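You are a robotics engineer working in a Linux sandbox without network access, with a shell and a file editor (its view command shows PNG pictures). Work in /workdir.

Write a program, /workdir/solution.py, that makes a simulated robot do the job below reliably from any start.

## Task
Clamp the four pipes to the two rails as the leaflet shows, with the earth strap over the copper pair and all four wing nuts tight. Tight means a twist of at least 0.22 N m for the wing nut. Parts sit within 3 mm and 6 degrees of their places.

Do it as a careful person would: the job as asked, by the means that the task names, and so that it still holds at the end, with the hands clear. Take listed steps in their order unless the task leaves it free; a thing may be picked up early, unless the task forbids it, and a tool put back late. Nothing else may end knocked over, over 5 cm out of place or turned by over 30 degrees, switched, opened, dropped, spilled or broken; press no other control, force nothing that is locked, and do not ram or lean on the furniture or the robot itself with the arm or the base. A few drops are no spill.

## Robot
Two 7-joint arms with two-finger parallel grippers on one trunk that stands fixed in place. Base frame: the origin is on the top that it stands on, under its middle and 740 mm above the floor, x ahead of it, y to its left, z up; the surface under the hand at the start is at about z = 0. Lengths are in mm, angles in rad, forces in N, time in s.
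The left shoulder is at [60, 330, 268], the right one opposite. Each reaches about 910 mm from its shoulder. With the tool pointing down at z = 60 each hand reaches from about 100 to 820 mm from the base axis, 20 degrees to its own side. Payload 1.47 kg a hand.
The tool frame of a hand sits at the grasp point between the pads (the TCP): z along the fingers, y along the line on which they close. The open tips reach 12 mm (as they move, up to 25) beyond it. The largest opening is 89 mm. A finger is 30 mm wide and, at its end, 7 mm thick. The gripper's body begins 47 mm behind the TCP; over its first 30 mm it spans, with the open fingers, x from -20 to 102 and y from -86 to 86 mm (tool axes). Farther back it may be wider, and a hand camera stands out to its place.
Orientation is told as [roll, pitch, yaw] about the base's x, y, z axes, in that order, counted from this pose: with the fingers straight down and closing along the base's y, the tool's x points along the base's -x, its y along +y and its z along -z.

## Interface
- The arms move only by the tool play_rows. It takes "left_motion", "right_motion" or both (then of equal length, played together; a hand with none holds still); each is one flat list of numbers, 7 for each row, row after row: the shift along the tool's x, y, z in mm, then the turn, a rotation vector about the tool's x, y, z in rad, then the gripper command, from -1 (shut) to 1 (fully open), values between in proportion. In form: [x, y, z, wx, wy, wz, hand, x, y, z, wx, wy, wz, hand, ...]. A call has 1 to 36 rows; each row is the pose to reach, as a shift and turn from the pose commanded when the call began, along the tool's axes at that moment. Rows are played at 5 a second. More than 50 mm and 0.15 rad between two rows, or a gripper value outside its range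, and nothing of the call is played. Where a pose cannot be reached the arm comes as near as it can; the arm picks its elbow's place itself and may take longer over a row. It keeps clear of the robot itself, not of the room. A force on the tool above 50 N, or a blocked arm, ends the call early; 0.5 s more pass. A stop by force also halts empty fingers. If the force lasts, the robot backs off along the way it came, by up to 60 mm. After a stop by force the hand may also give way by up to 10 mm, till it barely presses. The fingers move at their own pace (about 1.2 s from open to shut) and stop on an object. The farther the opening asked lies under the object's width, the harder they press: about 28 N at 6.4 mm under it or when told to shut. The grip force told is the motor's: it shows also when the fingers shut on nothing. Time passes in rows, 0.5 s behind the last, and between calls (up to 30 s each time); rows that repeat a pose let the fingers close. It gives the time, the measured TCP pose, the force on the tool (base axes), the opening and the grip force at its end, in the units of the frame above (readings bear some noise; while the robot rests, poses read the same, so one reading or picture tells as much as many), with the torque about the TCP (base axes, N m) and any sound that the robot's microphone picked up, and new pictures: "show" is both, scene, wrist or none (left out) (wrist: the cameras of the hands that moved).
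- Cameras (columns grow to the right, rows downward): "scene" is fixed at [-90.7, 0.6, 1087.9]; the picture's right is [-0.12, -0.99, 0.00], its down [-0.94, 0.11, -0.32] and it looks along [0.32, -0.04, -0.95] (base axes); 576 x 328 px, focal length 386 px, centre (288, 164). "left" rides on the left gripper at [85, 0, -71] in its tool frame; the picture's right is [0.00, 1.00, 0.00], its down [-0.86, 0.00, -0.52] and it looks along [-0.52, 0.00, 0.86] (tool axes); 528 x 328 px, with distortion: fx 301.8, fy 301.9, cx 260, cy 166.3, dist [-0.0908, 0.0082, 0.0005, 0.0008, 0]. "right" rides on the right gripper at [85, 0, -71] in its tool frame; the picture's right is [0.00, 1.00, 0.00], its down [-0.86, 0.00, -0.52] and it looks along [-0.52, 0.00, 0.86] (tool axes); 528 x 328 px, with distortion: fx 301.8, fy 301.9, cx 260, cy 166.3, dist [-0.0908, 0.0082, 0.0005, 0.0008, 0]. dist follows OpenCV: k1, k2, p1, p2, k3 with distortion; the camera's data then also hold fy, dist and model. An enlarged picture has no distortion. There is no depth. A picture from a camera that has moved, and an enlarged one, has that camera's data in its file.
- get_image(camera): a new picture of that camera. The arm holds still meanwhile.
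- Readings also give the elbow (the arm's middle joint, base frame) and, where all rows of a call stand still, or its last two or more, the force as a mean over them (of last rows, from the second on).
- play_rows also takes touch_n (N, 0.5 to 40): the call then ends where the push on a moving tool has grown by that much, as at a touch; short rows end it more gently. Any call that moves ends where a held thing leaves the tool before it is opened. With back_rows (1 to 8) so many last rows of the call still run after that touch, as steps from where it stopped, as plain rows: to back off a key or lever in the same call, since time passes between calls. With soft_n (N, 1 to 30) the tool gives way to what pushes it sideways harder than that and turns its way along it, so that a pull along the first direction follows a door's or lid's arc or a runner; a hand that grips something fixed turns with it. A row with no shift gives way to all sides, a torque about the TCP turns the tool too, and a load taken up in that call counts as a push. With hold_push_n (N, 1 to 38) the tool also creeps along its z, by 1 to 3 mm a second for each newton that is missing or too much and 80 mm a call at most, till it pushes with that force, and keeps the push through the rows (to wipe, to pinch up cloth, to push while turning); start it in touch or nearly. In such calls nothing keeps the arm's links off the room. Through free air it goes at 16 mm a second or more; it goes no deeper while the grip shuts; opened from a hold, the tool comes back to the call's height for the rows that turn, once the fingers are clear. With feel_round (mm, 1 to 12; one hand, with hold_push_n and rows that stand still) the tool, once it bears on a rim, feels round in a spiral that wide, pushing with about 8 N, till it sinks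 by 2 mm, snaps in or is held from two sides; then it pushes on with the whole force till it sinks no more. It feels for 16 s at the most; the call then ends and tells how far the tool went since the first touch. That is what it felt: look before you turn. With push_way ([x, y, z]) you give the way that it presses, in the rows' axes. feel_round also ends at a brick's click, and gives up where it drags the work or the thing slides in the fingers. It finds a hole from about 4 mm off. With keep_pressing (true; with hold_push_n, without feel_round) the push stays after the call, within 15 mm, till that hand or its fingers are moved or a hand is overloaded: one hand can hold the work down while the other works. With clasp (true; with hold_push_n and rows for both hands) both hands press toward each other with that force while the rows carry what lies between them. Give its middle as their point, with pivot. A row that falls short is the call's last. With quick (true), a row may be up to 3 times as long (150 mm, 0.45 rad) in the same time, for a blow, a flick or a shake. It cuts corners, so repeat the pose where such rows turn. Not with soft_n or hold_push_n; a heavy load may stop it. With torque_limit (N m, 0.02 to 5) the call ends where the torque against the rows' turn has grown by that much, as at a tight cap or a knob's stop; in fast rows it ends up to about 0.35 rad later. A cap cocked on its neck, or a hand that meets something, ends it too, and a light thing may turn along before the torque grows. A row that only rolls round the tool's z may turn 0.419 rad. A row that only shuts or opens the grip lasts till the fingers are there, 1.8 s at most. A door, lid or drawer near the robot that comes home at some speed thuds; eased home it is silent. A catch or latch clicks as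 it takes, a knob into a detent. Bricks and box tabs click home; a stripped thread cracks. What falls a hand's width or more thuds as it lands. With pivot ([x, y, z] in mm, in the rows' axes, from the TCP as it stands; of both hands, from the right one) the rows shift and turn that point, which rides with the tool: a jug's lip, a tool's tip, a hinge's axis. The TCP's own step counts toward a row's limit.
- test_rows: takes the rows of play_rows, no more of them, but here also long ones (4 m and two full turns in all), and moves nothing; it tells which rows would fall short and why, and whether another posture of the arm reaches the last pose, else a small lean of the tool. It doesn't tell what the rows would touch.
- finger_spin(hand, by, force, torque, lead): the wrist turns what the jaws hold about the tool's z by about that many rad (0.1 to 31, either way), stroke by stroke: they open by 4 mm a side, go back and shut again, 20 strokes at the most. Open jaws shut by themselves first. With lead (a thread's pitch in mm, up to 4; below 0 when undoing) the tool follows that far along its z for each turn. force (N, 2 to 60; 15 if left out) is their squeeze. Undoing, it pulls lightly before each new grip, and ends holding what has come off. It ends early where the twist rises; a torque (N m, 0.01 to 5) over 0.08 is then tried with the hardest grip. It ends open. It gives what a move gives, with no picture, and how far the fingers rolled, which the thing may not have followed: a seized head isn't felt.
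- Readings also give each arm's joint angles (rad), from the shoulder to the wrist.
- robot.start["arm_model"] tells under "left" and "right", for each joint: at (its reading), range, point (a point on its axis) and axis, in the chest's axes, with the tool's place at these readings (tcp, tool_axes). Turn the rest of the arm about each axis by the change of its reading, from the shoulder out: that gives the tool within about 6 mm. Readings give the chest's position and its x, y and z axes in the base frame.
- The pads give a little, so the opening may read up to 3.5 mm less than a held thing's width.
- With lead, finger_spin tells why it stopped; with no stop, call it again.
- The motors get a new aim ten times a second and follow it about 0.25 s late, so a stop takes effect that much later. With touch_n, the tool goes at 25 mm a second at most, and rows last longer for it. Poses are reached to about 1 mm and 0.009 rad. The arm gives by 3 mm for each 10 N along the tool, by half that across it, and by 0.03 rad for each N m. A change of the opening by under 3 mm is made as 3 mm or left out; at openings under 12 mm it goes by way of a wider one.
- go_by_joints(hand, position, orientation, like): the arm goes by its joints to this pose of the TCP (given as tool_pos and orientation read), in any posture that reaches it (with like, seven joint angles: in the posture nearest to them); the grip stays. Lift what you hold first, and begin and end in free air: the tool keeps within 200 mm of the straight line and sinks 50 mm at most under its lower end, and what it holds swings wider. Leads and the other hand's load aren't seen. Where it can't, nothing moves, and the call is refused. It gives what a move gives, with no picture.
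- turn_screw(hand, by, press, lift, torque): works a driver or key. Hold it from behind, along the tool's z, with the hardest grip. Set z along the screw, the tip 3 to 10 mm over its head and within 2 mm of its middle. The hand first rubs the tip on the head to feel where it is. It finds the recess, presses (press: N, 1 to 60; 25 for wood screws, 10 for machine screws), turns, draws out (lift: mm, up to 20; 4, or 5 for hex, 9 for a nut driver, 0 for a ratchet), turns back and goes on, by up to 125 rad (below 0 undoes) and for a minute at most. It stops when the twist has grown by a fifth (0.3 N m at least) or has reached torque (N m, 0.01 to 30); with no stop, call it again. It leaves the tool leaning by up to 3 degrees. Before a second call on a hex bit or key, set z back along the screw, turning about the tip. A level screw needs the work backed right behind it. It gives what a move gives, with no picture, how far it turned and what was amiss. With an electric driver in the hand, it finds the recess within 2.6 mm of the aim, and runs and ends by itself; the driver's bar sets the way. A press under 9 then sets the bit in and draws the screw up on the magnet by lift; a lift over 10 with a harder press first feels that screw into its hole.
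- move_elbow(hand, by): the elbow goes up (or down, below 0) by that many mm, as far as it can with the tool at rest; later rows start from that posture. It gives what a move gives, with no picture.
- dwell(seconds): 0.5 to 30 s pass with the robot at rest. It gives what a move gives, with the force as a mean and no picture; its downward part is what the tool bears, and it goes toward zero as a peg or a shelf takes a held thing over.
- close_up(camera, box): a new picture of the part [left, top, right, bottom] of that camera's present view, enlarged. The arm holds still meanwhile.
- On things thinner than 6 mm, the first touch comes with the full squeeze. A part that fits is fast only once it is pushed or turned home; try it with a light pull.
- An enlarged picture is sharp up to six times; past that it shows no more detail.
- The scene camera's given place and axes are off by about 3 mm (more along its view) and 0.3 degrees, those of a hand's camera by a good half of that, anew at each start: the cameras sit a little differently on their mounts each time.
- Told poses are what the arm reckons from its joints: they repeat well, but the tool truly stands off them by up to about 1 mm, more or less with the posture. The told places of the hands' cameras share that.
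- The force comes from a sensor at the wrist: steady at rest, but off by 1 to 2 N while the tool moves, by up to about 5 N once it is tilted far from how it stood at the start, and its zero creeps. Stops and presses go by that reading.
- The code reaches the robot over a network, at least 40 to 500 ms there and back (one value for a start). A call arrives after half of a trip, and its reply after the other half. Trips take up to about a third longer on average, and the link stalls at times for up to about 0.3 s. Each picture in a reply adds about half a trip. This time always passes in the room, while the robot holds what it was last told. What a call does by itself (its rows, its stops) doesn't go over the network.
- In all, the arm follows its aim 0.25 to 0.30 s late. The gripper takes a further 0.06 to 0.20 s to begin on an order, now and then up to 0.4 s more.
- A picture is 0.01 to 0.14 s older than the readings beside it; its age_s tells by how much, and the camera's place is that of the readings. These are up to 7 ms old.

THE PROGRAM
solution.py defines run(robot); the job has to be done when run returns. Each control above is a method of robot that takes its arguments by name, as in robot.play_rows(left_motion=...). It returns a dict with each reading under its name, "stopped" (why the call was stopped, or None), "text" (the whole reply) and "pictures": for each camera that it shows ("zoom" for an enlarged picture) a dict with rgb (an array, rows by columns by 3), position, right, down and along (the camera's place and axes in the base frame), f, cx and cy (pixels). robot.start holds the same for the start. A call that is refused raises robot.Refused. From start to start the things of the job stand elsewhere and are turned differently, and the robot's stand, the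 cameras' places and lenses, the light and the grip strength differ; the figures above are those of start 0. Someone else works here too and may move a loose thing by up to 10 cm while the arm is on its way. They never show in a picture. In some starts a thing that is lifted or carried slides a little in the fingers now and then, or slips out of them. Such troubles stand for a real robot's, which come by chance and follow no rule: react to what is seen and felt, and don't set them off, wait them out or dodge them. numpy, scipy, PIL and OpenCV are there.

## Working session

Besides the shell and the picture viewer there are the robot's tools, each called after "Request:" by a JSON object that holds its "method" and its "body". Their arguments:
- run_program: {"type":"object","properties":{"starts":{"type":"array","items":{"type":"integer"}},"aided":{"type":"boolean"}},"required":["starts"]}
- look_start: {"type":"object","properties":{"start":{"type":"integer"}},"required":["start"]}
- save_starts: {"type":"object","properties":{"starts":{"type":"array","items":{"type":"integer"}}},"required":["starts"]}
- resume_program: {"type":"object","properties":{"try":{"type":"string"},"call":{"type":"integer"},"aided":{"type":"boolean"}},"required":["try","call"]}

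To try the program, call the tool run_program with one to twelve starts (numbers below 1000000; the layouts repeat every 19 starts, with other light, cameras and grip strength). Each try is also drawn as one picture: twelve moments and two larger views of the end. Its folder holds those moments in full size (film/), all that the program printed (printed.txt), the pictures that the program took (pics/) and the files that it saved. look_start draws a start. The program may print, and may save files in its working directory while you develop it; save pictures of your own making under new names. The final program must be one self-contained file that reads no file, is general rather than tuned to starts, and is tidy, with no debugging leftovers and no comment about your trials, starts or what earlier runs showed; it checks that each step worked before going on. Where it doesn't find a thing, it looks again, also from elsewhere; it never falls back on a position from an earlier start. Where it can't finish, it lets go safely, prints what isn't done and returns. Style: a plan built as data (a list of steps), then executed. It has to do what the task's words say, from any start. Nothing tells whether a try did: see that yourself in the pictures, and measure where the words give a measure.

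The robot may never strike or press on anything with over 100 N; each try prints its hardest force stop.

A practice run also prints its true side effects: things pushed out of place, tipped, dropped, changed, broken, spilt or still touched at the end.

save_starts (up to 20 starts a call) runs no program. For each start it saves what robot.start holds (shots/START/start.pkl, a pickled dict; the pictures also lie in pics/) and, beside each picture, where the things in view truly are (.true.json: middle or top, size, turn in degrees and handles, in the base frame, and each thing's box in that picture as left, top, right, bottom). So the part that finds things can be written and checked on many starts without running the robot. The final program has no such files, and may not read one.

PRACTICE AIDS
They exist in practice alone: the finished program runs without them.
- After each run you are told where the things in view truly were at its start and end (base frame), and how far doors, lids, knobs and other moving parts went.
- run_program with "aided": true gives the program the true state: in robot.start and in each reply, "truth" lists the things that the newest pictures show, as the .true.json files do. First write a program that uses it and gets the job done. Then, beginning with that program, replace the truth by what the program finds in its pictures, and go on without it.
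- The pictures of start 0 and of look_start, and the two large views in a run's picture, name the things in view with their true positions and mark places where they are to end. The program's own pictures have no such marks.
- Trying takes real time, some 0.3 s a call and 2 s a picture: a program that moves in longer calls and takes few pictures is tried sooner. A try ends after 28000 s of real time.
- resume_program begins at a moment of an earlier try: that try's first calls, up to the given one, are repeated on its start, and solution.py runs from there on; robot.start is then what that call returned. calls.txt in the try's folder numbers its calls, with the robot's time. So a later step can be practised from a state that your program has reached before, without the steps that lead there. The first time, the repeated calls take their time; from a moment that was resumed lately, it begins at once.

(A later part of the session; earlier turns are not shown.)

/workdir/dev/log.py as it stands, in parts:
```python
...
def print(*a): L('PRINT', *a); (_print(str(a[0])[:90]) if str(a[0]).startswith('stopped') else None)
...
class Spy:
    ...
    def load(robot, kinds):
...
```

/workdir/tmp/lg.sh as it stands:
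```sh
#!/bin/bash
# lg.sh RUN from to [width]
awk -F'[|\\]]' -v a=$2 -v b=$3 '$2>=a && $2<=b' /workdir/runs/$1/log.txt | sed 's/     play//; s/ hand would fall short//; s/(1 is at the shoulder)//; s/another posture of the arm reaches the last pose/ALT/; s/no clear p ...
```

```bash
cd /workdir && tmp/lg.sh 033_start14 372 400 230 | awk '!/NO WAY/ || c++<3' | head -30;  grep survey runs/033_start14/log.txt | cut -c1-700
```

```text
[592|384]   NO WAY left [  52.6 -150.9  120.7] b119 l22 from [ 117.7 -161.   326.5] b111 l0 [1.292, 0.052, 0.166, 1.698, -0.007, 1.393, -2.887]
[598|387]    test right: row 1 (row 1: the arm would meet the robot's body; short by 374.0 mm and 0.227 rad; ALT)
[604|390] inspect earth strap [  11.8 -132.4    9.3] moved [-4.2 -2.4 -0.6] q0.80 up1.00 true [-1.2 -0.4 -0.7] y-57.0 t0
[604|391] PICK earth strap right w 22 [  14.5 -130.7   31. ] b-57 l10 cost 8.0 direct
[610|394] r {'touch_n': 4} [  14.9 -130.6   31. ] F [ 0.2  0.3 -0.1] Tz 0.01 w 36.8 q7 2.367 
[614|397]   load [ 0.3 -0.4 -0.4 -0.3 -0.7  0.9] borne 0.52 w23.7 true [-1.3 -0.4 -1.9] y-57.0 t0
[614|398]   NO WAY right [ 340.  -147.6  151.8] b-1 l1 from [  20.8 -126.7   73.4] b-57 l10 [1.555, -0.623, 0.098, 3.063, 0.295, 0.808, 2.419]
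[614|399]   NO WAY right [ 339.8 -147.7  151.8] b179 l1 from [  20.8 -126.7   73.4] b-57 l10 [1.555, -0.623, 0.098, 3.063, 0.295, 0.808, 2.419]
[614|399] PRINT earth strap over the copper pair: the right hand doesn't get to the seat
[614|399] PRINT earth strap over the copper pair: the right hand doesn't get to the seat
[614|399] PRINT earth strap over the copper pair: the right hand doesn't get to the seat
[614|399] PRINT earth strap over the copper pair: there is no room to put the earth strap down
[614|399] PRINT earth strap over the copper pair: there is no room to put the earth strap down
[614|399] PRINT earth strap over the copper pair: there is no room to put the earth strap down
[614|399] PRINT earth strap over the copper pair: there is no room to put the earth strap down
[614|399] PRINT earth strap over the copper pair: there is no room to put the earth strap down
[614|399] PRINT earth strap over the copper pair: there is no room to put the earth strap down
[614|399] PRINT earth strap over the copper pair: there is no room to put the earth strap down
[614|399] PRINT earth strap over the copper pair: there is no room to put the earth strap down
[614|399] PRINT earth strap over the copper pair: there is no room to put the earth strap down
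[614|399] PRINT earth strap over the copper pair: there is no room to put the earth strap down
[614|399] PRINT earth strap over the copper pair: there is no room to put the earth strap down
[614|399] PRINT earth strap over the copper pair: there is no room to put the earth strap down
[614|399] PRINT earth strap over the copper pair: there is no room to put the earth strap down
[614|399] PRINT stopped: gave up after 16 attempts
[614|399] PRINT not done: earth strap over the copper pair; wing nut on the near small top; wing nut on the near small top tight; wing nut on the far small top; wing nut on the far small top tight; wing nut on the near large top; 
[633|400] r {'touch_n': 3} [  21.5 -126.3   31.1] F [ 0.2  0.4 -0.5] Tz 0.01 w 23.7 q7 2.353 ['st 11: touch']
[100|54] survey cold pipe [341.  55.] 0.96; earth strap [  16. -130.] 0.65; hot pipe [341.   5.] 0.93; large saddle [ 249. -691.] 0.89; large saddle [ 186. -558.] 0.74; large top [ 366. -510.] 0.82; large top [ 421. -660.] 0.76; small saddle [ 378. -427.] 0.95; small saddle [ 204. -449.] 0.90; small top [  47. -604.] 0.90; small top [ 473. -559.] 0.83; waste pipe [341. 170.] 0.98; waste pipe [341. 109.] 0.97; waste pipe [-95. 646.] 0.35; wing nut [ 454. -159.] 0.88; wing nut [ 113. -179.] 0.87; wing nut [202. -37.] 0.86; wing nut [ 470. -382.] 0.84; wing nut [ 20. 368.] 0.57; wing nut [ 423. -168.] 0.43; wing nut [13. 49.] 0.37; wing nut [350. 422.] 0.36; wing nut [410. 454.] 0.36; wing nut 
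```

```bash
cd /workdir && tmp/lg.sh 033_start15 405 500 180 | grep -v "test \|NO WAY" | head -42
```

```text
[468|408] inspect wing nut [ 150.  -381.4    6.7] moved [ 1.2  1.9 -0.1] q0.83 up-0.16 true [ 0.  -0.4 -0.3] y9.0 t100
[468|409] PICK wing nut right w 39 [ 152.  -394.    28.7] b-81 l45 cost 9.6 relay
[473|412] r {'touch_n': 2} [ 151.6 -396.    27.1] F [-0.2 -0.5  1. ] Tz -0.02 w 47.9 q7 0.108 ['st 8: touch']
[477|416]   load [0. 0. 0. 0. 0. 0.] borne 0.23 w38.9 true [ -0.3 -19.9  26.9] y-3.0 t49
[478|417]     go_b r  [ 157.3 -426.6   61.5] F [ 0.5 -0.4 -0.5] Tz 0.04 w 0.0 q7 0.134 ['stopped: the held thing left the tool']
[478|417] PRINT wing nut on the near small top: the wing nut slipped out of the fingers
[478|417] SEARCH wing nut [ 157.3 -426.6   61.5]
[479|419] found [([207.0, -295.0, 7.0], np.float64(0.88), -0.2), ([231.0, -392.0, 7.0], np.float64(0.96), -0.2), ([191.0, -453.0, 7.0], np.float64(0.85), -0.2), ([554.0, -575.0, 7.
[514|467] inspect wing nut [ 204.4 -294.4    6.2] moved [-2.6  0.4 -0.6] q0.79 up-0.17 true [ 0.4  0.6 -0.8] y-124.0 t100
[514|469] PICK wing nut left w 21 [ 210.3 -285.6   29.5] b56 l20 cost 16.5 relay
[520|472] l {'touch_n': 2} [ 210.7 -285.7   28.3] F [ 0.5 -0.5  0.1] Tz -0.03 w 30.7 q7 1.861 ['st 8: touch']
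[524|476] PRINT wing nut on the near small top: the fingers shut on 16 mm instead of 21 mm
[534|481] inspect wing nut [ 192.8 -451.4    6.8] moved [1.5 1.3 0.1] q0.92 up-0.18 true [-0.2 -1.4 -0.2] y-154.0 t100
[540|484] inspect wing nut [ 192.7 -450.9    6.8] moved [-0.2  0.6 -0.1] q0.77 up-0.18 true [-0.3 -0.9 -0.2] y-154.0 t100
[540|485] PICK wing nut right w 31.7 [ 187.3 -456.8   29.1] b-113 l20 cost 17.2 relay
[545|488] r {'touch_n': 2} [ 186.6 -457.8   27.6] F [0.1 0.6 1.2] Tz 0.0 w 40.3 q7 0.56 ['st 8: touch']
[549|492]   load [-1.3  0.5  0.9 -0.3  0.  -0.4] borne 0.81 w32.0 true [ 0.2  0.1 -0. ] y-154.0 t99
[557|498] r {'touch_n': 3} [ 313.2 -658.6   28.6] F [ 0.1 -0.1  0.1] Tz 0.01 w 31.7 q7 0.635 ['st 14: touch']
[560|500] SET DOWN [ 319.9 -650.2    6.8]
```

```bash
cd /workdir && for r in 15 17; do grep -B3 "slipped" runs/033_start$r/log.txt | grep -v "^--" | sed 's/     play//' | cut -c1-150; done; python3 - <<'EOF'
import pickle,numpy as np,glob
for f in sorted(glob.glob('/workdir/shots/*/start.pkl'),key=lambda f:int(f.split('/')[-2])):
    s=pickle.load(open(f,'rb')); print(f.split('/')[-2],np.round(np.array(s['arm_model']['left']['point'][0])+s['chest position']).tolist(),end='; ')
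EOF
```

```text
[287|253] PICK small top right w 30.0 [ 455.5 -612.4   36.4] b-94 l0 cost 2.7 direct
[291|256] r {'touch_n': 4} [ 455.5 -612.5   36.3] F [-0.2 -0.4  0.5] Tz 0.0 w 45.9 q7 1.021 
[294|258] r  [ 455.1 -612.1   75.8] F [-0.4 -0.3  0. ] Tz 0.0 w 0.0 q7 1.021 ['st 3 (right hand): the held thing left the tool']
[294|258] PRINT small top on the near rail: the small top slipped out of the fingers
[473|412] r {'touch_n': 2} [ 151.6 -396.    27.1] F [-0.2 -0.5  1. ] Tz -0.02 w 47.9 q7 0.108 ['st 8 (right hand): touch']
[477|416]   load [0. 0. 0. 0. 0. 0.] borne 0.23 w38.9 true [ -0.3 -19.9  26.9] y-3.0 t49
[478|417]     go_b r  [ 157.3 -426.6   61.5] F [ 0.5 -0.4 -0.5] Tz 0.04 w 0.0 q7 0.134 ['stopped (right hand): the held thing left the tool']
[478|417] PRINT wing nut on the near small top: the wing nut slipped out of the fingers
[574|510]   load [ 0.4 -0.3 -0.4  0.1 -0.   0. ] borne 0.56 w38.9 true [ 0.5 -2.1 -0.7] y-153.0 t100
[582|519]     go_b r  [ 284.6 -770.5  326.5] F [ 0.   0.3 -0.1] Tz 0.0 w 31.7 q7 -0.126 ['heard: thud']
[582|520]     go_b r  [ 284.5 -770.5  326.4] F [ 0.1  0.  -0.3] Tz 0.0 w 2.0 q7 -0.124 ['stopped (right hand): the held thing left the tool']
[582|520] PRINT wing nut on the near small top: the wing nut slipped out of the fingers
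[803|633] PICK wing nut left w 21 [ 208.9 -288.3   28.1] b36 l10 cost 17.6 relay
[810|636] l {'touch_n': 2} [ 209.5 -288.6   27.2] F [ 0.3 -0.6 -0.3] Tz -0.02 w 30.4 q7 1.763 ['st 8 (left hand): touch']
[814|639] l  [ 215.4 -282.5   74.1] F [ 0.4 -0.7 -0.7] Tz -0.02 w 0.0 q7 1.772 ['st 4 (left hand): the held thing left the tool']
[814|639] PRINT wing nut on the far small top: the wing nut slipped out of the fingers
[1302|840] r  [ 220.4 -519.4   25.6] F [ 0.   0.4 -0.4] Tz 0.0 w 40.9 q7 -1.141 ['hardest press of base, trunk or arm so far: 70 N']
[1303|841] r  [ 220.3 -519.4   25.6] F [0.1 0.6 0. ] Tz 0.0 w 31.3 q7 -1.141 ['hardest press of base, trunk or arm so far: 70 N']
[1305|842] r  [ 220.8 -519.8   75.5] F [-0.2  0.3 -0.4] Tz 0.0 w 0.0 q7 -1.136 ['hardest press of base, trunk or arm so far: 70 N', 'st 4 (right hand)
[1305|842] PRINT wing nut on the far large top: the wing nut slipped out of the fingers
0 [60.0, 330.0, 268.0]; 1 [60.0, 330.0, 268.0]; 2 [60.0, 330.0, 268.0]; 3 [60.0, 330.0, 268.0]; 4 [60.0, 330.0, 268.0]; 5 [60.0, 330.0, 268.0]; 6 [60.0, 330.0, 268.0]; 7 [60.0, 330.0, 268.0]; 8 [60.0, 330.0, 268.0]; 9 [60.0, 330.0, 268.0]; 10 [60.0, 330.0, 268.0]; 11 [60.0, 330.0, 268.0]; 12 [60.0, 330.0, 268.0]; 13 [60.0, 330.0, 268.0]; 14 [60.0, 330.0, 268.0]; 15 [60.0, 330.0, 268.0]; 16 [60.0, 330.0, 268.0]; 17 [60.0, 330.0, 268.0]; 18 [60.0, 330.0, 268.0]; 
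```

```bash
cd /workdir && cat tmp/t_gr.py | head -50; cat tmp/ds.py | head -30; ls shots
```

```text
exec(open('/workdir/tmp/ds.py').read())
import time
FX=pickle.load(open('/workdir/tmp/fx.pkl','rb'));SV=pickle.load(open('/workdir/tmp/sv.pkl','rb'))
KN={k.name:k for k in GRIPS}
class Rb: pass
def setup(s):
    D=dataset(s);rb=Rb();rb.start=D['start'];arms=[Arm(rb,x) for x in ('left','right')]
    room=Room([a.chain.shoulder for a in arms]);room.clutter=SV[s,'c']
    room.fixtures+=[(PLATE,FX[s][0]),(RACK,FX[s][1]),(LEAFLET,FX[s][2])]
    room.loose=[Sighting(KN[n],p,q) for n,p,q in SV[s] if q>.56]
    return arms,room
if __name__=='__main__':
  for s in map(int,sys.argv[1:]):
    arms,room=setup(s)
    for p in room.loose:
        t0=time.time();sp=room.space(p);g=grasps(sp,p);t1=time.time()
        r=[x for a in arms if a.radius(p.middle)<850 for x in within_reach(a,sp,p,g)];r.sort(key=lambda x:x.cost)
        b=r[0] if r else None
        if not b or b.cost>3.5 or p is room.loose[0]: print(s,p.kind.name,p.middle.round(),len(g),len(r),b and (b.arm.side,b.grip.width,round(float(b.cost),1),round(float(lean(b.tool))),round(b.arm.radius(p.middle))),round(t1-t0,2),round(time.time()-t1,2))
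import pickle,glob,sys,numpy as np,cv2
np.set_printoptions(precision=2,suppress=True,linewidth=200)
for f in sorted(glob.glob('/workdir/src/[a-z]_*.py')): exec(compile(open(f).read(),f,'exec'))
def dataset(s):
    f=sorted(glob.glob(f'/workdir/runs/*_start{s}/data.pkl'))[-1]
    D=pickle.load(open(f,'rb'))
    for d in D['data']: d['P']=Picture(d['pic'],d['opening'])
    return D
def montage(ims,cols,out='/workdir/tmp/g.png',sc=1):
    ims=[cv2.resize(i,None,fx=sc,fy=sc,interpolation=cv2.INTER_AREA if sc<1 else cv2.INTER_CUBIC) for i in ims]
    H=max(i.shape[0] for i in ims);W=max(i.shape[1] for i in ims)
    ims=[cv2.copyMakeBorder(i,0,H-i.shape[0],0,W-i.shape[1],0) for i in ims]
    while len(ims)%cols: ims.append(np.zeros_like(ims[0]))
    cv2.imwrite(out,np.vstack([np.hstack(ims[i:i+cols]) for i in range(0,len(ims),cols)])[:,:,::-1])
def overlay(P,shape,place,im=None,col=(255,0,255),sc=1,others=()):
    im=cv2.resize(P.rgb,None,fx=sc,fy=sc,interpolation=cv2.INTER_CUBIC) if im is None else im
    pts,_,_=outline(P,shape,place,others)
    for u,v in (P.pixels(pts)+.5)*sc-.5: cv2.circle(im,(int(u*8),int(v*8)),6,col,-1,cv2.LINE_AA,3)
    return im
def label(im,t,y=14): cv2.putText(im,t,(4,y),0,.5,(255,255,0),1,cv2.LINE_AA);return im
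SH={'small clamp saddle':saddle_shape(76,22,21,11.3,BLUE),'large clamp saddle':saddle_shape(96,27,26,16.3,DARK),'small clamp top':top_shape(76,21,21,11.3,BLUE),'large clamp top':top_shape(96,26,26,16.3,DARK),'wing nut':nut_shape(),'earth strap':strap_shape()}
def truepose(t):
    sh=SH[t['name']]
    return shift(*t['centre'])@turn('z',t['yaw'])@turn('x',t['tilt'])@shift(*-sh.middle)
0
1
10
11
12
13
14
15
16
17
18
2
3
4
5
6
7
8
9
```

```bash
cd /workdir; wc -l src/*.py dev/*.py
```

```text
    95 src/a_core.py
    68 src/b_kin.py
   183 src/c_arm.py
   223 src/d_shapes.py
   151 src/e_vision.py
   250 src/f_find.py
   160 src/g_room.py
   182 src/h_grasp.py
   525 src/i_job.py
    95 src/j_plan.py
   110 dev/base0.py
    63 dev/d1.py
    20 dev/d2.py
    23 dev/e1.py
    15 dev/e10.py
    31 dev/e2.py
    29 dev/e3.py
    37 dev/e4.py
    26 dev/e5.py
    30 dev/e6.py
    21 dev/e7.py
    23 dev/e8.py
    18 dev/e9.py
   115 dev/log.py
     5 dev/probe.py
  2498 total
```

```bash
cd /workdir; cat src/a_core.py src/b_kin.py src/c_arm.py src/d_shapes.py
```

```text
"""Clamp four pipes to two rails: saddles, pipes, tops, earth strap, wing nuts.

Lengths are in mm and angles in degrees unless a name says otherwise. A pose is a 4 x 4 matrix.
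"""
from contextlib import suppress
from dataclasses import dataclass, replace
from functools import lru_cache
from itertools import product

import cv2
import numpy as np
from scipy.spatial.transform import Rotation

# ---------------------------------------------------------------------------------------------
# Poses
# ---------------------------------------------------------------------------------------------


def pose(position=(0, 0, 0), axes=np.eye(3)):
    matrix = np.eye(4)
    matrix[:3, :3], matrix[:3, 3] = axes, position
    return matrix


def shift(x=0.0, y=0.0, z=0.0):
    return pose((x, y, z))


@lru_cache(2048)
def turn(axis, angle):
    return pose(axes=Rotation.from_euler(axis, angle, degrees=True).as_matrix())


def nudge(six):
    """The pose of a shift and a rotation vector (rad)."""
    return pose(six[:3], Rotation.from_rotvec(six[3:]).as_matrix())


def inverse(matrix):
    return pose(-matrix[:3, :3].T @ matrix[:3, 3], matrix[:3, :3].T)


def moved(matrix, points):
    return np.asarray(points) @ np.swapaxes(matrix[..., :3, :3], -1, -2) + (
        matrix[:3, 3] if matrix.ndim == 2 else matrix[..., None, :3, 3])


def between(a, b):
    """Shift and rotation vector (rad) that lead from pose a to pose b, in a's axes."""
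    step = inverse(a) @ b
    return np.r_[step[:3, 3], Rotation.from_matrix(step[:3, :3]).as_rotvec()]


def distance(a, b):
    return float(np.linalg.norm(a[:3, 3] - b[:3, 3]))


def angle_between(a, b):
    return float(np.degrees(np.linalg.norm(between(a, b)[3:])))


def heading(matrix):
    return float(np.degrees(np.arctan2(matrix[1, 0], matrix[0, 0])))


def unit(vectors):
    return vectors / (np.linalg.norm(vectors, axis=-1, keepdims=True) + 1e-12)


def downward(position, bearing, pitch=0.0):
    """Tool pose with the fingers down, the camera toward bearing and the camera tipped up by pitch."""
    return shift(*position) @ turn('z', bearing) @ turn('y', -pitch) @ turn('x', 180)


def raised(matrix, height):
    return shift(z=height) @ matrix


def lean(tools):
    """How far the fingers point away from straight down."""
    return np.degrees(np.arccos(np.clip(-np.asarray(tools)[..., 2, 2], -1, 1)))


class Trouble(Exception):
    """A step didn't work."""


class Missing(Trouble):
    """A part isn't where it should be."""

    def __init__(self, message, near):
        super().__init__(message)
        self.near = near


# ---------------------------------------------------------------------------------------------
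# Kinematics
# ---------------------------------------------------------------------------------------------

WRIST_LENGTH = 247


class Chain:
    """Forward and inverse kinematics of one arm, for many postures at once."""

    def __init__(self, start, side):
        model = start['arm_model'][side]
        chest = pose(start['chest position'], np.array(start['chest axes'], float).T)
        self.at, self.limits = np.array(model['at']), np.array(model['range'])
        self.points = moved(chest, model['point'])
        self.axes = unit(np.array(model['axis']) @ chest[:3, :3].T)
        self.tool = chest @ pose(model['tcp'], Rotation.from_matrix(np.array(model['tool_axes']).T).as_matrix())
        self.skew = np.cross(np.eye(3)[None], self.axes[:, None])
        self.shoulder, self.clockwise = self.points[0], np.sign(self.axes[6] @ self.tool[:3, 2])

    def forward(self, joints):
        """Tool poses, and a point and the axis of each joint."""
        count = len(joints)
        axes, offset = np.tile(np.eye(3), (count, 1, 1)), np.zeros((count, 3))
        points, directions = np.empty((count, 7, 3)), np.empty((count, 7, 3))
        for i, skew in enumerate(self.skew):
            points[:, i], directions[:, i] = axes @ self.points[i] + offset, axes @ self.axes[i]
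            angle = (joints[:, i] - self.at[i])[:, None, None]
            axes = axes @ (np.eye(3) + np.sin(angle) * skew + (1 - np.cos(angle)) * (skew @ skew))
            offset = points[:, i] - axes @ self.points[i]
        tools = np.tile(np.eye(4), (count, 1, 1))
        tools[:, :3, :3], tools[:, :3, 3] = axes @ self.tool[:3, :3], axes @ self.tool[:3, 3] + offset
        return tools, points, directions

    def postures(self, goals):
        """Postures with the elbow up that reach the goals, and which of them do."""
        goals = np.asarray(goals).reshape(-1, 4, 4)
        wrist = goals[:, :3, 3] - WRIST_LENGTH * goals[:, :3, 2] - self.shoulder
        joints, reached = np.zeros((len(goals), 7)), np.zeros(len(goals), bool)
        for twist in (0, 1.3, -1.3):
            left = ~reached & (np.linalg.norm(wrist, axis=1) < 780) & ((twist == 0) | (lean(goals) > 25))
            if left.any():
                seeds = np.tile([0, 0, 0, 2.0, twist, 1.1, 0], (left.sum(), 1))
                seeds[:, 0] = np.arctan2(wrist[left, 1], wrist[left, 0]) * np.sign(self.axes[0, 2])
                joints[left], reached[left] = self.solve(goals[left], seeds)
                reached &= np.abs(joints[:, 4]) < 2.2
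        return joints, reached

    def solve(self, goals, seeds):
        """Postures near the seeds that reach the goals, and which of them do."""
        goals, joints = np.asarray(goals), np.array(seeds, float)
        for _ in range(30):
            tools, points, directions = self.forward(joints)
            twist = Rotation.from_matrix(goals[:, :3, :3] @ tools[:, :3, :3].transpose(0, 2, 1)).as_rotvec()
            error = np.c_[(goals[:, :3, 3] - tools[:, :3, 3]) / 200, twist]
            if np.abs(error).max() < 1e-4:
                break
            jacobian = np.concatenate([np.cross(directions, tools[:, None, :3, 3] - points) / 200, directions], 2)
            jacobian[:, 2] = 0
            square = jacobian.transpose(0, 2, 1) @ jacobian + 2e-3 * np.eye(6)
            step = (jacobian @ np.linalg.solve(square, error[..., None]))[..., 0]
            joints += step * np.minimum(1, 0.5 / (np.abs(step).max(1, keepdims=True) + 1e-9))
            joints[:, :6] = np.clip(joints[:, :6], self.limits[:6, 0], self.limits[:6, 1])
            joints[:, 6] = (joints[:, 6] + np.pi) % (2 * np.pi) - np.pi
        within = np.abs(joints[:, 6]) < self.limits[6, 1] - 0.05
        return joints, (np.linalg.norm(error, axis=1) < 3e-3) & within


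# ---------------------------------------------------------------------------------------------
# One arm with its gripper and camera
# ---------------------------------------------------------------------------------------------

FULL_OPENING = 88.8
LEVEL = turn('y', 180)
CAMERA = pose((85, 0, -71), np.array([[0, 1, 0], [-0.856, 0, -0.517], [-0.517, 0, 0.856]]).T)
CAMERA[:3, :3] = Rotation.from_matrix(CAMERA[:3, :3]).as_matrix()
CAMERA_PITCH, CAMERA_FOCAL, CAMERA_SIZE = 31.1, 301.8, np.array([528, 328])
CAMERA_CENTRE = np.array([260, 166.3])


def tip_length(opening):
    """How far the finger tips reach beyond the TCP."""
    return np.sqrt(55 ** 2 - (opening / 2 - 8.93) ** 2) - 30.04


class Picture:
    """A picture without distortion, with the pose of its camera and of the tool that carries it."""

    def __init__(self, data, opening, mount=np.eye(4)):
        axes = Rotation.from_matrix(np.array([data['right'], data['down'], data['along']]).T).as_matrix()
        self.rgb = np.ascontiguousarray(data['rgb'][..., :3])
        self.told, self.opening, self.covers = pose(data['position'], axes), opening, {}
        self.camera, self.tool = self.told @ mount, self.told @ inverse(CAMERA)
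        self.focal, self.centre = data['f'], np.array([data['cx'], data['cy']]) - 0.5
        self.size = np.array(self.rgb.shape[1::-1])

    @property
    def eye(self):
        return self.camera[:3, 3]

    def local(self, points):
        return (points - self.eye) @ self.camera[:3, :3]

    def pixels(self, points):
        local = self.local(points)
        return self.focal * local[..., :2] / np.maximum(local[..., 2:], 1) + self.centre

    def rays(self, pixels):
        flat = (np.asarray(pixels, float) - self.centre) / self.focal
        return np.concatenate([flat, np.ones_like(flat[..., :1])], -1) @ self.camera[:3, :3].T

    def at_height(self, pixels, height):
        rays = self.rays(pixels)
        return self.eye + rays * (height - self.eye[2]) / rays[..., 2:]

    def contains(self, pixels, margin=0):
        return np.all((pixels >= margin) & (pixels <= self.size - 1 - margin), -1)

    def cover(self, shape, place):
        """The drawing of a thing that stays where it is."""
        key = shape, place.tobytes(), self.camera.tobytes()
        if key not in self.covers:
            self.covers[key] = shape.draw(self, place).astype(np.int16)
        return self.covers[key]

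    def shown(self, things):
        """Those of the things that may come into the picture."""
        def inside(shape, place):
            local = self.local(moved(place, shape.middle))
            return np.all(np.abs(self.focal * local[:2] + (self.centre - self.size / 2) * local[2])
                          < self.size / 2 * local[2] + 1.5 * shape.radius * self.focal)
        return [thing for thing in things if inside(*thing)]


class Arm:
    def __init__(self, robot, side):
        self.robot, self.side, self.chain = robot, side, Chain(robot.start, side)
        self.mount, self.load = np.eye(4), None
        x, y, _ = self.chain.shoulder
        self.parking = downward((x + 70, y + np.sign(y) * 370, 380), np.sign(y) * 79)
        self.read(robot.start)
        self.aim, self.grip = self.tool, FULL_OPENING

    def read(self, reply):
        def own(name):
            return reply[f'{self.side}_{name}']
        self.tool = pose(own('tool_pos'), Rotation.from_euler('xyz', own('orientation')).as_matrix()) @ LEVEL
        self.joints, self.opening = np.array(own('joint angles')), own('opening')
        self.force, self.torque = np.array(own('ft_force')), np.array(own('torque'))
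        return reply

    def radius(self, point):
        return float(np.linalg.norm(point[:2] - self.chain.shoulder[:2]))

    def rows(self, path, grips):
        rows = np.c_[[between(self.aim, goal) for goal in path], np.clip(2 * np.array(grips) / FULL_OPENING - 1, -1, 1)]
        for last, row in zip(rows, rows[1:]):
            if last[3:6] @ row[3:6] < -4:
                row[3:6] -= 2 * np.pi * unit(row[3:6])
        return {f'{self.side}_motion': rows.ravel().tolist()}

    def can(self, path):
        """Whether the arm can follow the poses without meeting its limits or the robot itself."""
        return 'every row is in reach' in self.robot.test_rows(**self.rows(path, [self.grip] * len(path)))['text']

    def could(self, goal):
        """Whether any posture of the arm reaches the pose."""
        text = self.robot.test_rows(**self.rows([goal], [self.grip]))['text']
        return 'every row is in reach' in text or 'another posture' in text

    def check_load(self, stop):
        if self.load and (self.opening < 2 or 'left the tool' in (stop or '')):
            name, self.load = self.load.kind.name, None
            raise Missing(f'the {name} slipped out of the fingers', self.tool[:3, 3])

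    def jump(self, goal, like):
        """Go by the joints; tells whether the robot found a way."""
        angles = Rotation.from_matrix((goal @ LEVEL)[:3, :3]).as_euler('xyz')
        try:
            reply = self.read(self.robot.go_by_joints(
                hand=self.side, position=goal[:3, 3].tolist(), orientation=angles.tolist(), like=list(map(float, like))))
        except self.robot.Refused:
            return False
        arrived = not reply['stopped'] and distance(self.tool, goal) < 4
        self.aim = goal if arrived else self.tool
        self.check_load(reply['stopped'])
        return arrived

    def play(self, path, grips=None, **options):
        """Play poses as rows; tells why the robot stopped, or None."""
        grips = grips or [self.grip] * len(path)
        self.grip = grips[-1]
        for first in range(0, len(path), 36):
            part = slice(first, first + 36)
            try:
                reply = self.read(self.robot.play_rows(**self.rows(path[part], grips[part]), **options))
            except self.robot.Refused as refusal:
                raise Trouble(f'the robot refused a move: {refusal}') from refusal
            stop = reply['stopped'] or ('out of reach' if 'out of reach' in reply['text'] else None)
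            self.aim = self.tool if stop or 'hold_push_n' in options else path[part][-1]
            self.check_load(stop)
            if stop:
                return stop
        return None

    def line(self, goal, step=45.0, start=None):
        """Poses along the straight way to the goal."""
        start = self.aim if start is None else start
        way = between(start, goal)
        count = int(max(1, np.ceil(np.linalg.norm(way[:3]) / step), np.ceil(np.linalg.norm(way[3:]) / 0.14)))
        return [start @ nudge(way * (i + 1) / count) for i in range(count)]

    def go(self, goal, step=45.0, **options):
        return self.play(self.line(goal, step), **options)

    def press(self, path, force, **options):
        """Play poses while pushing straight down."""
        return self.play(path, hold_push_n=force, push_way=(-self.aim[2, :3]).tolist(), **options)

    @property
    def carried(self):
        return self.tool @ self.load.place

    def set_grip(self, opening):
        return self.play([self.aim], [opening])

    def photo(self, box=(0, 0, *CAMERA_SIZE)):
        reply = self.robot.close_up(camera=self.side, box=[int(v) for v in box])
        picture = Picture(reply['pictures']['zoom'], self.opening, self.mount)
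        self.tool = picture.tool
        return picture

    def photo_of(self, points, margin):
        """An enlarged picture that holds the points, with a margin in mm."""
        local = moved(inverse(self.tool @ CAMERA), points)
        flat = local[:, :2] / local[:, 2:]
        flat = flat * (1 - 0.085 * np.minimum(1.2, (flat ** 2).sum(1, keepdims=True)))
        low, high = CAMERA_FOCAL * flat.min(0) + CAMERA_CENTRE, CAMERA_FOCAL * flat.max(0) + CAMERA_CENTRE
        size = high - low + 2 * margin * CAMERA_FOCAL / local[:, 2].mean()
        size = CAMERA_SIZE * np.clip((size / CAMERA_SIZE).max(), 1 / 6, 1)
        corner = np.clip((low + high - size) / 2, 0, CAMERA_SIZE - size)
        return self.photo(np.round([*corner, *(corner + size)]))


def viewpoint(target, bearing, reach, pitch=CAMERA_PITCH, above=0.0):
    """Tool pose from which the camera sees the target at that distance, so many degrees above the picture's middle."""
    tool = downward((0, 0, 0), bearing, pitch)
    seen = moved(tool @ CAMERA @ turn('x', above), [0, 0, reach])
    return shift(*(np.asarray(target) - seen)) @ tool


# ---------------------------------------------------------------------------------------------
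# Shapes of the things
# ---------------------------------------------------------------------------------------------

MAT, BLUE, DARK, METAL, COPPER, YELLOW, RED, OTHER = range(8)


@dataclass
class Solid:
    faces: list
    paint: int
    outlined: bool = True


def loft(rings, paint, outlined=True):
    """The closed body through equally long rings of corners."""
    rings = np.array(rings, float)
    faces = [rings[0][::-1], rings[-1]]
    for low, high in zip(rings, rings[1:]):
        faces += [np.array([low[i - 1], low[i], high[i], high[i - 1]]) for i in range(len(low))]
    if sum(face[0] @ area_vector(face) for face in faces) < 0:
        faces = [face[::-1] for face in faces]
    return Solid(faces, paint, outlined)


def area_vector(face):
    return np.cross(face, np.roll(face, -1, 0)).sum(0) / 2


def prism(outline, width, paint):
    """An outline in x and z, drawn out along y."""
    return loft([[(x, y, z) for x, z in outline] for y in (-width / 2, width / 2)], paint)


def rectangle(xs, ys, z):
    return np.array([(xs[0], ys[0], z), (xs[1], ys[0], z), (xs[1], ys[1], z), (xs[0], ys[1], z)], float)


def block(xs, ys, zs, paint, outlined=True):
    return loft([rectangle(xs, ys, z) for z in zs], paint, outlined)


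def circle(radius, x, y, z):
    angles = np.arange(24) * np.pi / 12
    return np.c_[x + radius * np.cos(angles), y + radius * np.sin(angles), np.full(24, z)]


def lathe(profile, paint, place=np.eye(4)):
    return loft([moved(place, circle(radius, 0, 0, z)) for radius, z in profile], paint)


def mark(outline):
    """A flat outline on a face, such as the rim of a hole."""
    return Solid([outline], OTHER)


def span(half, middle=0.0):
    return middle - half, middle + half


class Shape:
    """Faces of a body, and points along every edge that can show in a picture."""

    def __init__(self, solids, spacing):
        bodies = [solid for solid in solids if len(solid.faces) > 1]
        faces = [face for solid in bodies for face in solid.faces]
        self.paints = np.array([solid.paint for solid in bodies for _ in solid.faces])
        self.corners = np.concatenate(faces)
        self.cuts = np.cumsum([0] + [len(face) for face in faces])
        self.normals = unit(np.array([area_vector(face) for face in faces]))
        self.middles = np.array([face.mean(0) for face in faces])
        self.low, self.high = self.corners.min(0), self.corners.max(0)
        self.middle, self.radius = (self.low + self.high) / 2, np.linalg.norm(self.high - self.low) / 2
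        samples = [sample for solid in solids if solid.outlined for sample in self.edge_samples(solid, spacing)]
        self.points, self.tangents, self.sides, self.sharp, self.weights = map(np.array, zip(*samples))

    @staticmethod
    def edge_samples(solid, spacing):
        owners = {}
        for face in solid.faces:
            for start, end in zip(face, np.roll(face, -1, 0)):
                owners[(*start, *end)] = unit(area_vector(face))
        for key, first in owners.items():
            start, end, twin = np.array(key[:3]), np.array(key[3:]), key[3:] + key[:3]
            second = owners.get(twin, first)
            sharp = twin not in owners or first @ second < 0.8
            if (twin in owners and twin < key) or not (sharp or np.cross(first, second) @ (end - start) > 0):
                continue
            length = np.linalg.norm(end - start)
            count = int(np.ceil(length / spacing))
            for i in range(count):
                yield start + (end - start) * (i + 0.5) / count, unit(end - start), (first, second), sharp, length / count

    def facing(self, eyes):
        """Which edge points show from eyes (in the shape's axes), if nothing lies in between."""
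        front = np.einsum('nsk,...nk->...ns', self.sides, eyes[..., None, :] - self.points) > 0
        return (front[..., 0] ^ front[..., 1]) | (self.sharp & front[..., 0])

    def draw(self, picture, place):
        """The number of the face at each pixel, or -1."""
        eye = moved(inverse(place), picture.eye)
        corners = moved(place, self.corners)
        pixels = np.round(np.clip(picture.pixels(corners), -4e4, 4e4) * 8).astype(np.int32)
        ahead = np.minimum.reduceat(picture.local(corners)[:, 2], self.cuts[:-1]) > 5
        front = np.flatnonzero(ahead & (((eye - self.middles) * self.normals).sum(1) > 0))
        canvas = np.full(picture.size[::-1], -1, np.int32)
        for i in front[np.argsort(-np.linalg.norm(self.middles[front] - eye, axis=1))]:
            cv2.fillPoly(canvas, [pixels[self.cuts[i]:self.cuts[i + 1]]], int(i), shift=3)
        return canvas

    def hides(self, drawing, place, points, pixels):
        """Which of the points lie behind the shape."""
        faces = drawing[pixels[:, 1], pixels[:, 0]]
        return (faces >= 0) & (((moved(inverse(place), points) - self.middles[faces]) * self.normals[faces]).sum(1) < -0.4)


def grooved(length, offset, radius, back, land, axis):
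    """Outline of a clamp half: a flat back, and two grooves whose axes lie beyond the lands."""
    reach = np.arccos(abs(axis - land) / radius)
    arcs = [(side * offset - radius * np.sin(a), axis + np.sign(back - axis) * radius * np.cos(a))
            for side in (1, -1) for a in np.linspace(-reach, reach, 9)]
    return [(-length / 2, back), (length / 2, back), (length / 2, land), *arcs, (-length / 2, land)]


KEY_DEPTH = 3


def saddle_shape(length, height, offset, radius, paint):
    return Shape([prism(grooved(length, offset, radius, KEY_DEPTH, height, height + 1), 30, paint),
                  block(span(length / 2 - 10), span(10), (0, KEY_DEPTH), paint, outlined=False),
                  mark(circle(4.8, 0, 0, height)), mark(circle(4.8, 0, 0, 0)[::-1])], 2.5)


def top_shape(length, height, offset, radius, paint):
    return Shape([prism(grooved(length, offset, radius, height - 2, 0, -1), 30, paint),
                  block(span(length / 2 - 2), span(14.8), (height - 2, height), METAL),
                  mark(circle(4.8, 0, 0, height)), mark(circle(4.8, 0, 0, 0)[::-1])], 2.5)


def nut_shape():
    wing = [(7.8, 3.3), (13.8, 5.6), (18.8, 12.5), (19.2, 18.1), (16.1, 21.1), (11.2, 19), (6.3, 10.5)]
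    return Shape([lathe([(8.5, 0), (6.9, 10.4)], METAL), *(prism([(s * x, z) for x, z in wing], 4, METAL) for s in (1, -1)),
                  mark(circle(4.35, 0, 0, 10.4)), mark(circle(4.35, 0, 0, 0)[::-1])], 1.2)


def strap_shape():
    legs = [prism([(s * 76, 0), (s * 76, 2), (s * 30, 2), (s * 22, 14), (s * 21, 13), (s * 29, 0)], 20.5, COPPER)
            for s in (1, -1)]
    sleeve = loft([rectangle(span(22.5 - inset), span(11 - inset), z) for inset, z in
                   ((1.5, 10), (0, 11.5), (0, 17), (0.9, 19.1), (3, 20))], YELLOW)
    return Shape([*legs, sleeve, mark(circle(5.15, 65, 0, 2)), mark(circle(5.15, -65, 0, 2))], 2.5)


def pipe_shape(radius, paint, cap):
    along = turn('y', 90)
    return Shape([lathe([(radius, -87), (radius, 87)], paint, along),
                  *(lathe([(radius + 0.7, s * 87), (radius + 0.7, s * 100)], cap, along) for s in (1, -1))], 4)


RAILS, RAIL_TOP = (-65, 65), 24
LEAFLET_LEAN, STRAP_THICKNESS = 140, 2
SMALL_STUD, LARGE_STUD = (62.2, 80.3), (-56, 88.7)
STUD_TIPS = [(x, y, tip) for y, tip in (SMALL_STUD, LARGE_STUD) for x in RAILS]


def stud_solids(tips):
    return [lathe([(4, RAIL_TOP - 2), (4, z)], METAL, shift(x, y)) for x, y, z in tips]


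def plate_shape():
    solids = [block(span(95), span(150), (0, 3), OTHER)]
    for x in RAILS:
        for lip in (x - 15.85, x + 15.85):
            solids += [block(span(4.65, lip), span(130), (3, RAIL_TOP), METAL, outlined=False),
                       mark(rectangle(span(4.65, lip), span(130), RAIL_TOP))]
        solids.append(block(span(11.2, x), span(130), (3, 5), METAL, outlined=False))
    return Shape([*solids, *stud_solids(STUD_TIPS), *(mark(circle(4, 0, y, 4)) for y in span(140))], 4)


def rack_shape():
    return Shape([block(span(75), span(118.5), (0, 6), COPPER)], 4)


def leaflet_shape():
    """A folded card; its origin is the middle of the front edge, and x points into it."""
    front = np.array([(0, 210, 0), (0, -210, 0), (LEAFLET_LEAN, -210, 265), (LEAFLET_LEAN, 210, 265)])
    steps = [block((LEAFLET_LEAN * z / 265, 195), span(210), (z, z + 10), OTHER, False) for z in range(0, 265, 10)]
    return Shape([mark(front), block((0, 1), span(1), (-2, -1), OTHER, False)], 8), Shape([*steps, mark(front)], 100)


@dataclass(eq=False)
class Kind:
    """A kind of loose part: how it looks, how it can lie, and across what it can be gripped."""
    name: str
    shape: Shape
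    patch: tuple
    rests: tuple
    anchor: tuple = None
    ground: float = 0.0

    def resting(self, index):
        """The pose in which it lies on z = 0 with its middle over the origin."""
        tilted = turn(*self.rests[index]) @ shift(*-self.shape.middle)
        return shift(z=-moved(tilted, self.shape.corners)[:, 2].min()) @ tilted


BLOCK_RESTS = ('x', 0), ('x', 90), ('x', 180), ('y', 90)
SMALL_SADDLE = Kind('small saddle', saddle_shape(76, 22, 21, 11.3, BLUE), (BLUE, 500, 4500), BLOCK_RESTS)
LARGE_SADDLE = Kind('large saddle', saddle_shape(96, 27, 26, 16.3, DARK), (DARK, 600, 6500), BLOCK_RESTS)
SMALL_TOP = Kind('small top', top_shape(76, 21, 21, 11.3, BLUE), (METAL, 1200, 3600), BLOCK_RESTS)
LARGE_TOP = Kind('large top', top_shape(96, 26, 26, 16.3, DARK), (METAL, 1600, 4600), BLOCK_RESTS)
HOT_PIPE = Kind('hot pipe', pipe_shape(11, COPPER, RED), (RED, 120, 1200), (('x', 0),), (93, 0, 5), 5.3)
COLD_PIPE = Kind('cold pipe', pipe_shape(11, COPPER, BLUE), (BLUE, 120, 1200), (('x', 0),), (93, 0, 5), 5.3)
WASTE_PIPE = Kind('waste pipe', pipe_shape(16, OTHER, METAL), (METAL, 3500, 9500), (('x', 0),), None, 5.3)
PIPES = HOT_PIPE, COLD_PIPE, WASTE_PIPE
STRAP = Kind('earth strap', strap_shape(), (YELLOW, 150, 1800), (('x', 0), ('x', 90), ('x', 180)))
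NUT = Kind('wing nut', nut_shape(), (METAL, 40, 900), (('x', 100), ('x', 112), ('x', 0)))
PLATE, RACK, STUDS = plate_shape(), rack_shape(), Shape(stud_solids(STUD_TIPS), 2)
COLUMN = Shape([lathe([(63, 0), (63, 10)], METAL), lathe([(50, 10), (50, 330)], METAL)], 100)
MAST = Shape([lathe([(47, 0), (47, 105)], METAL), lathe([(35, 105), (35, 700)], DARK, turn('y', -12))], 100)
LEAFLET_FRONT, LEAFLET = leaflet_shape()
```

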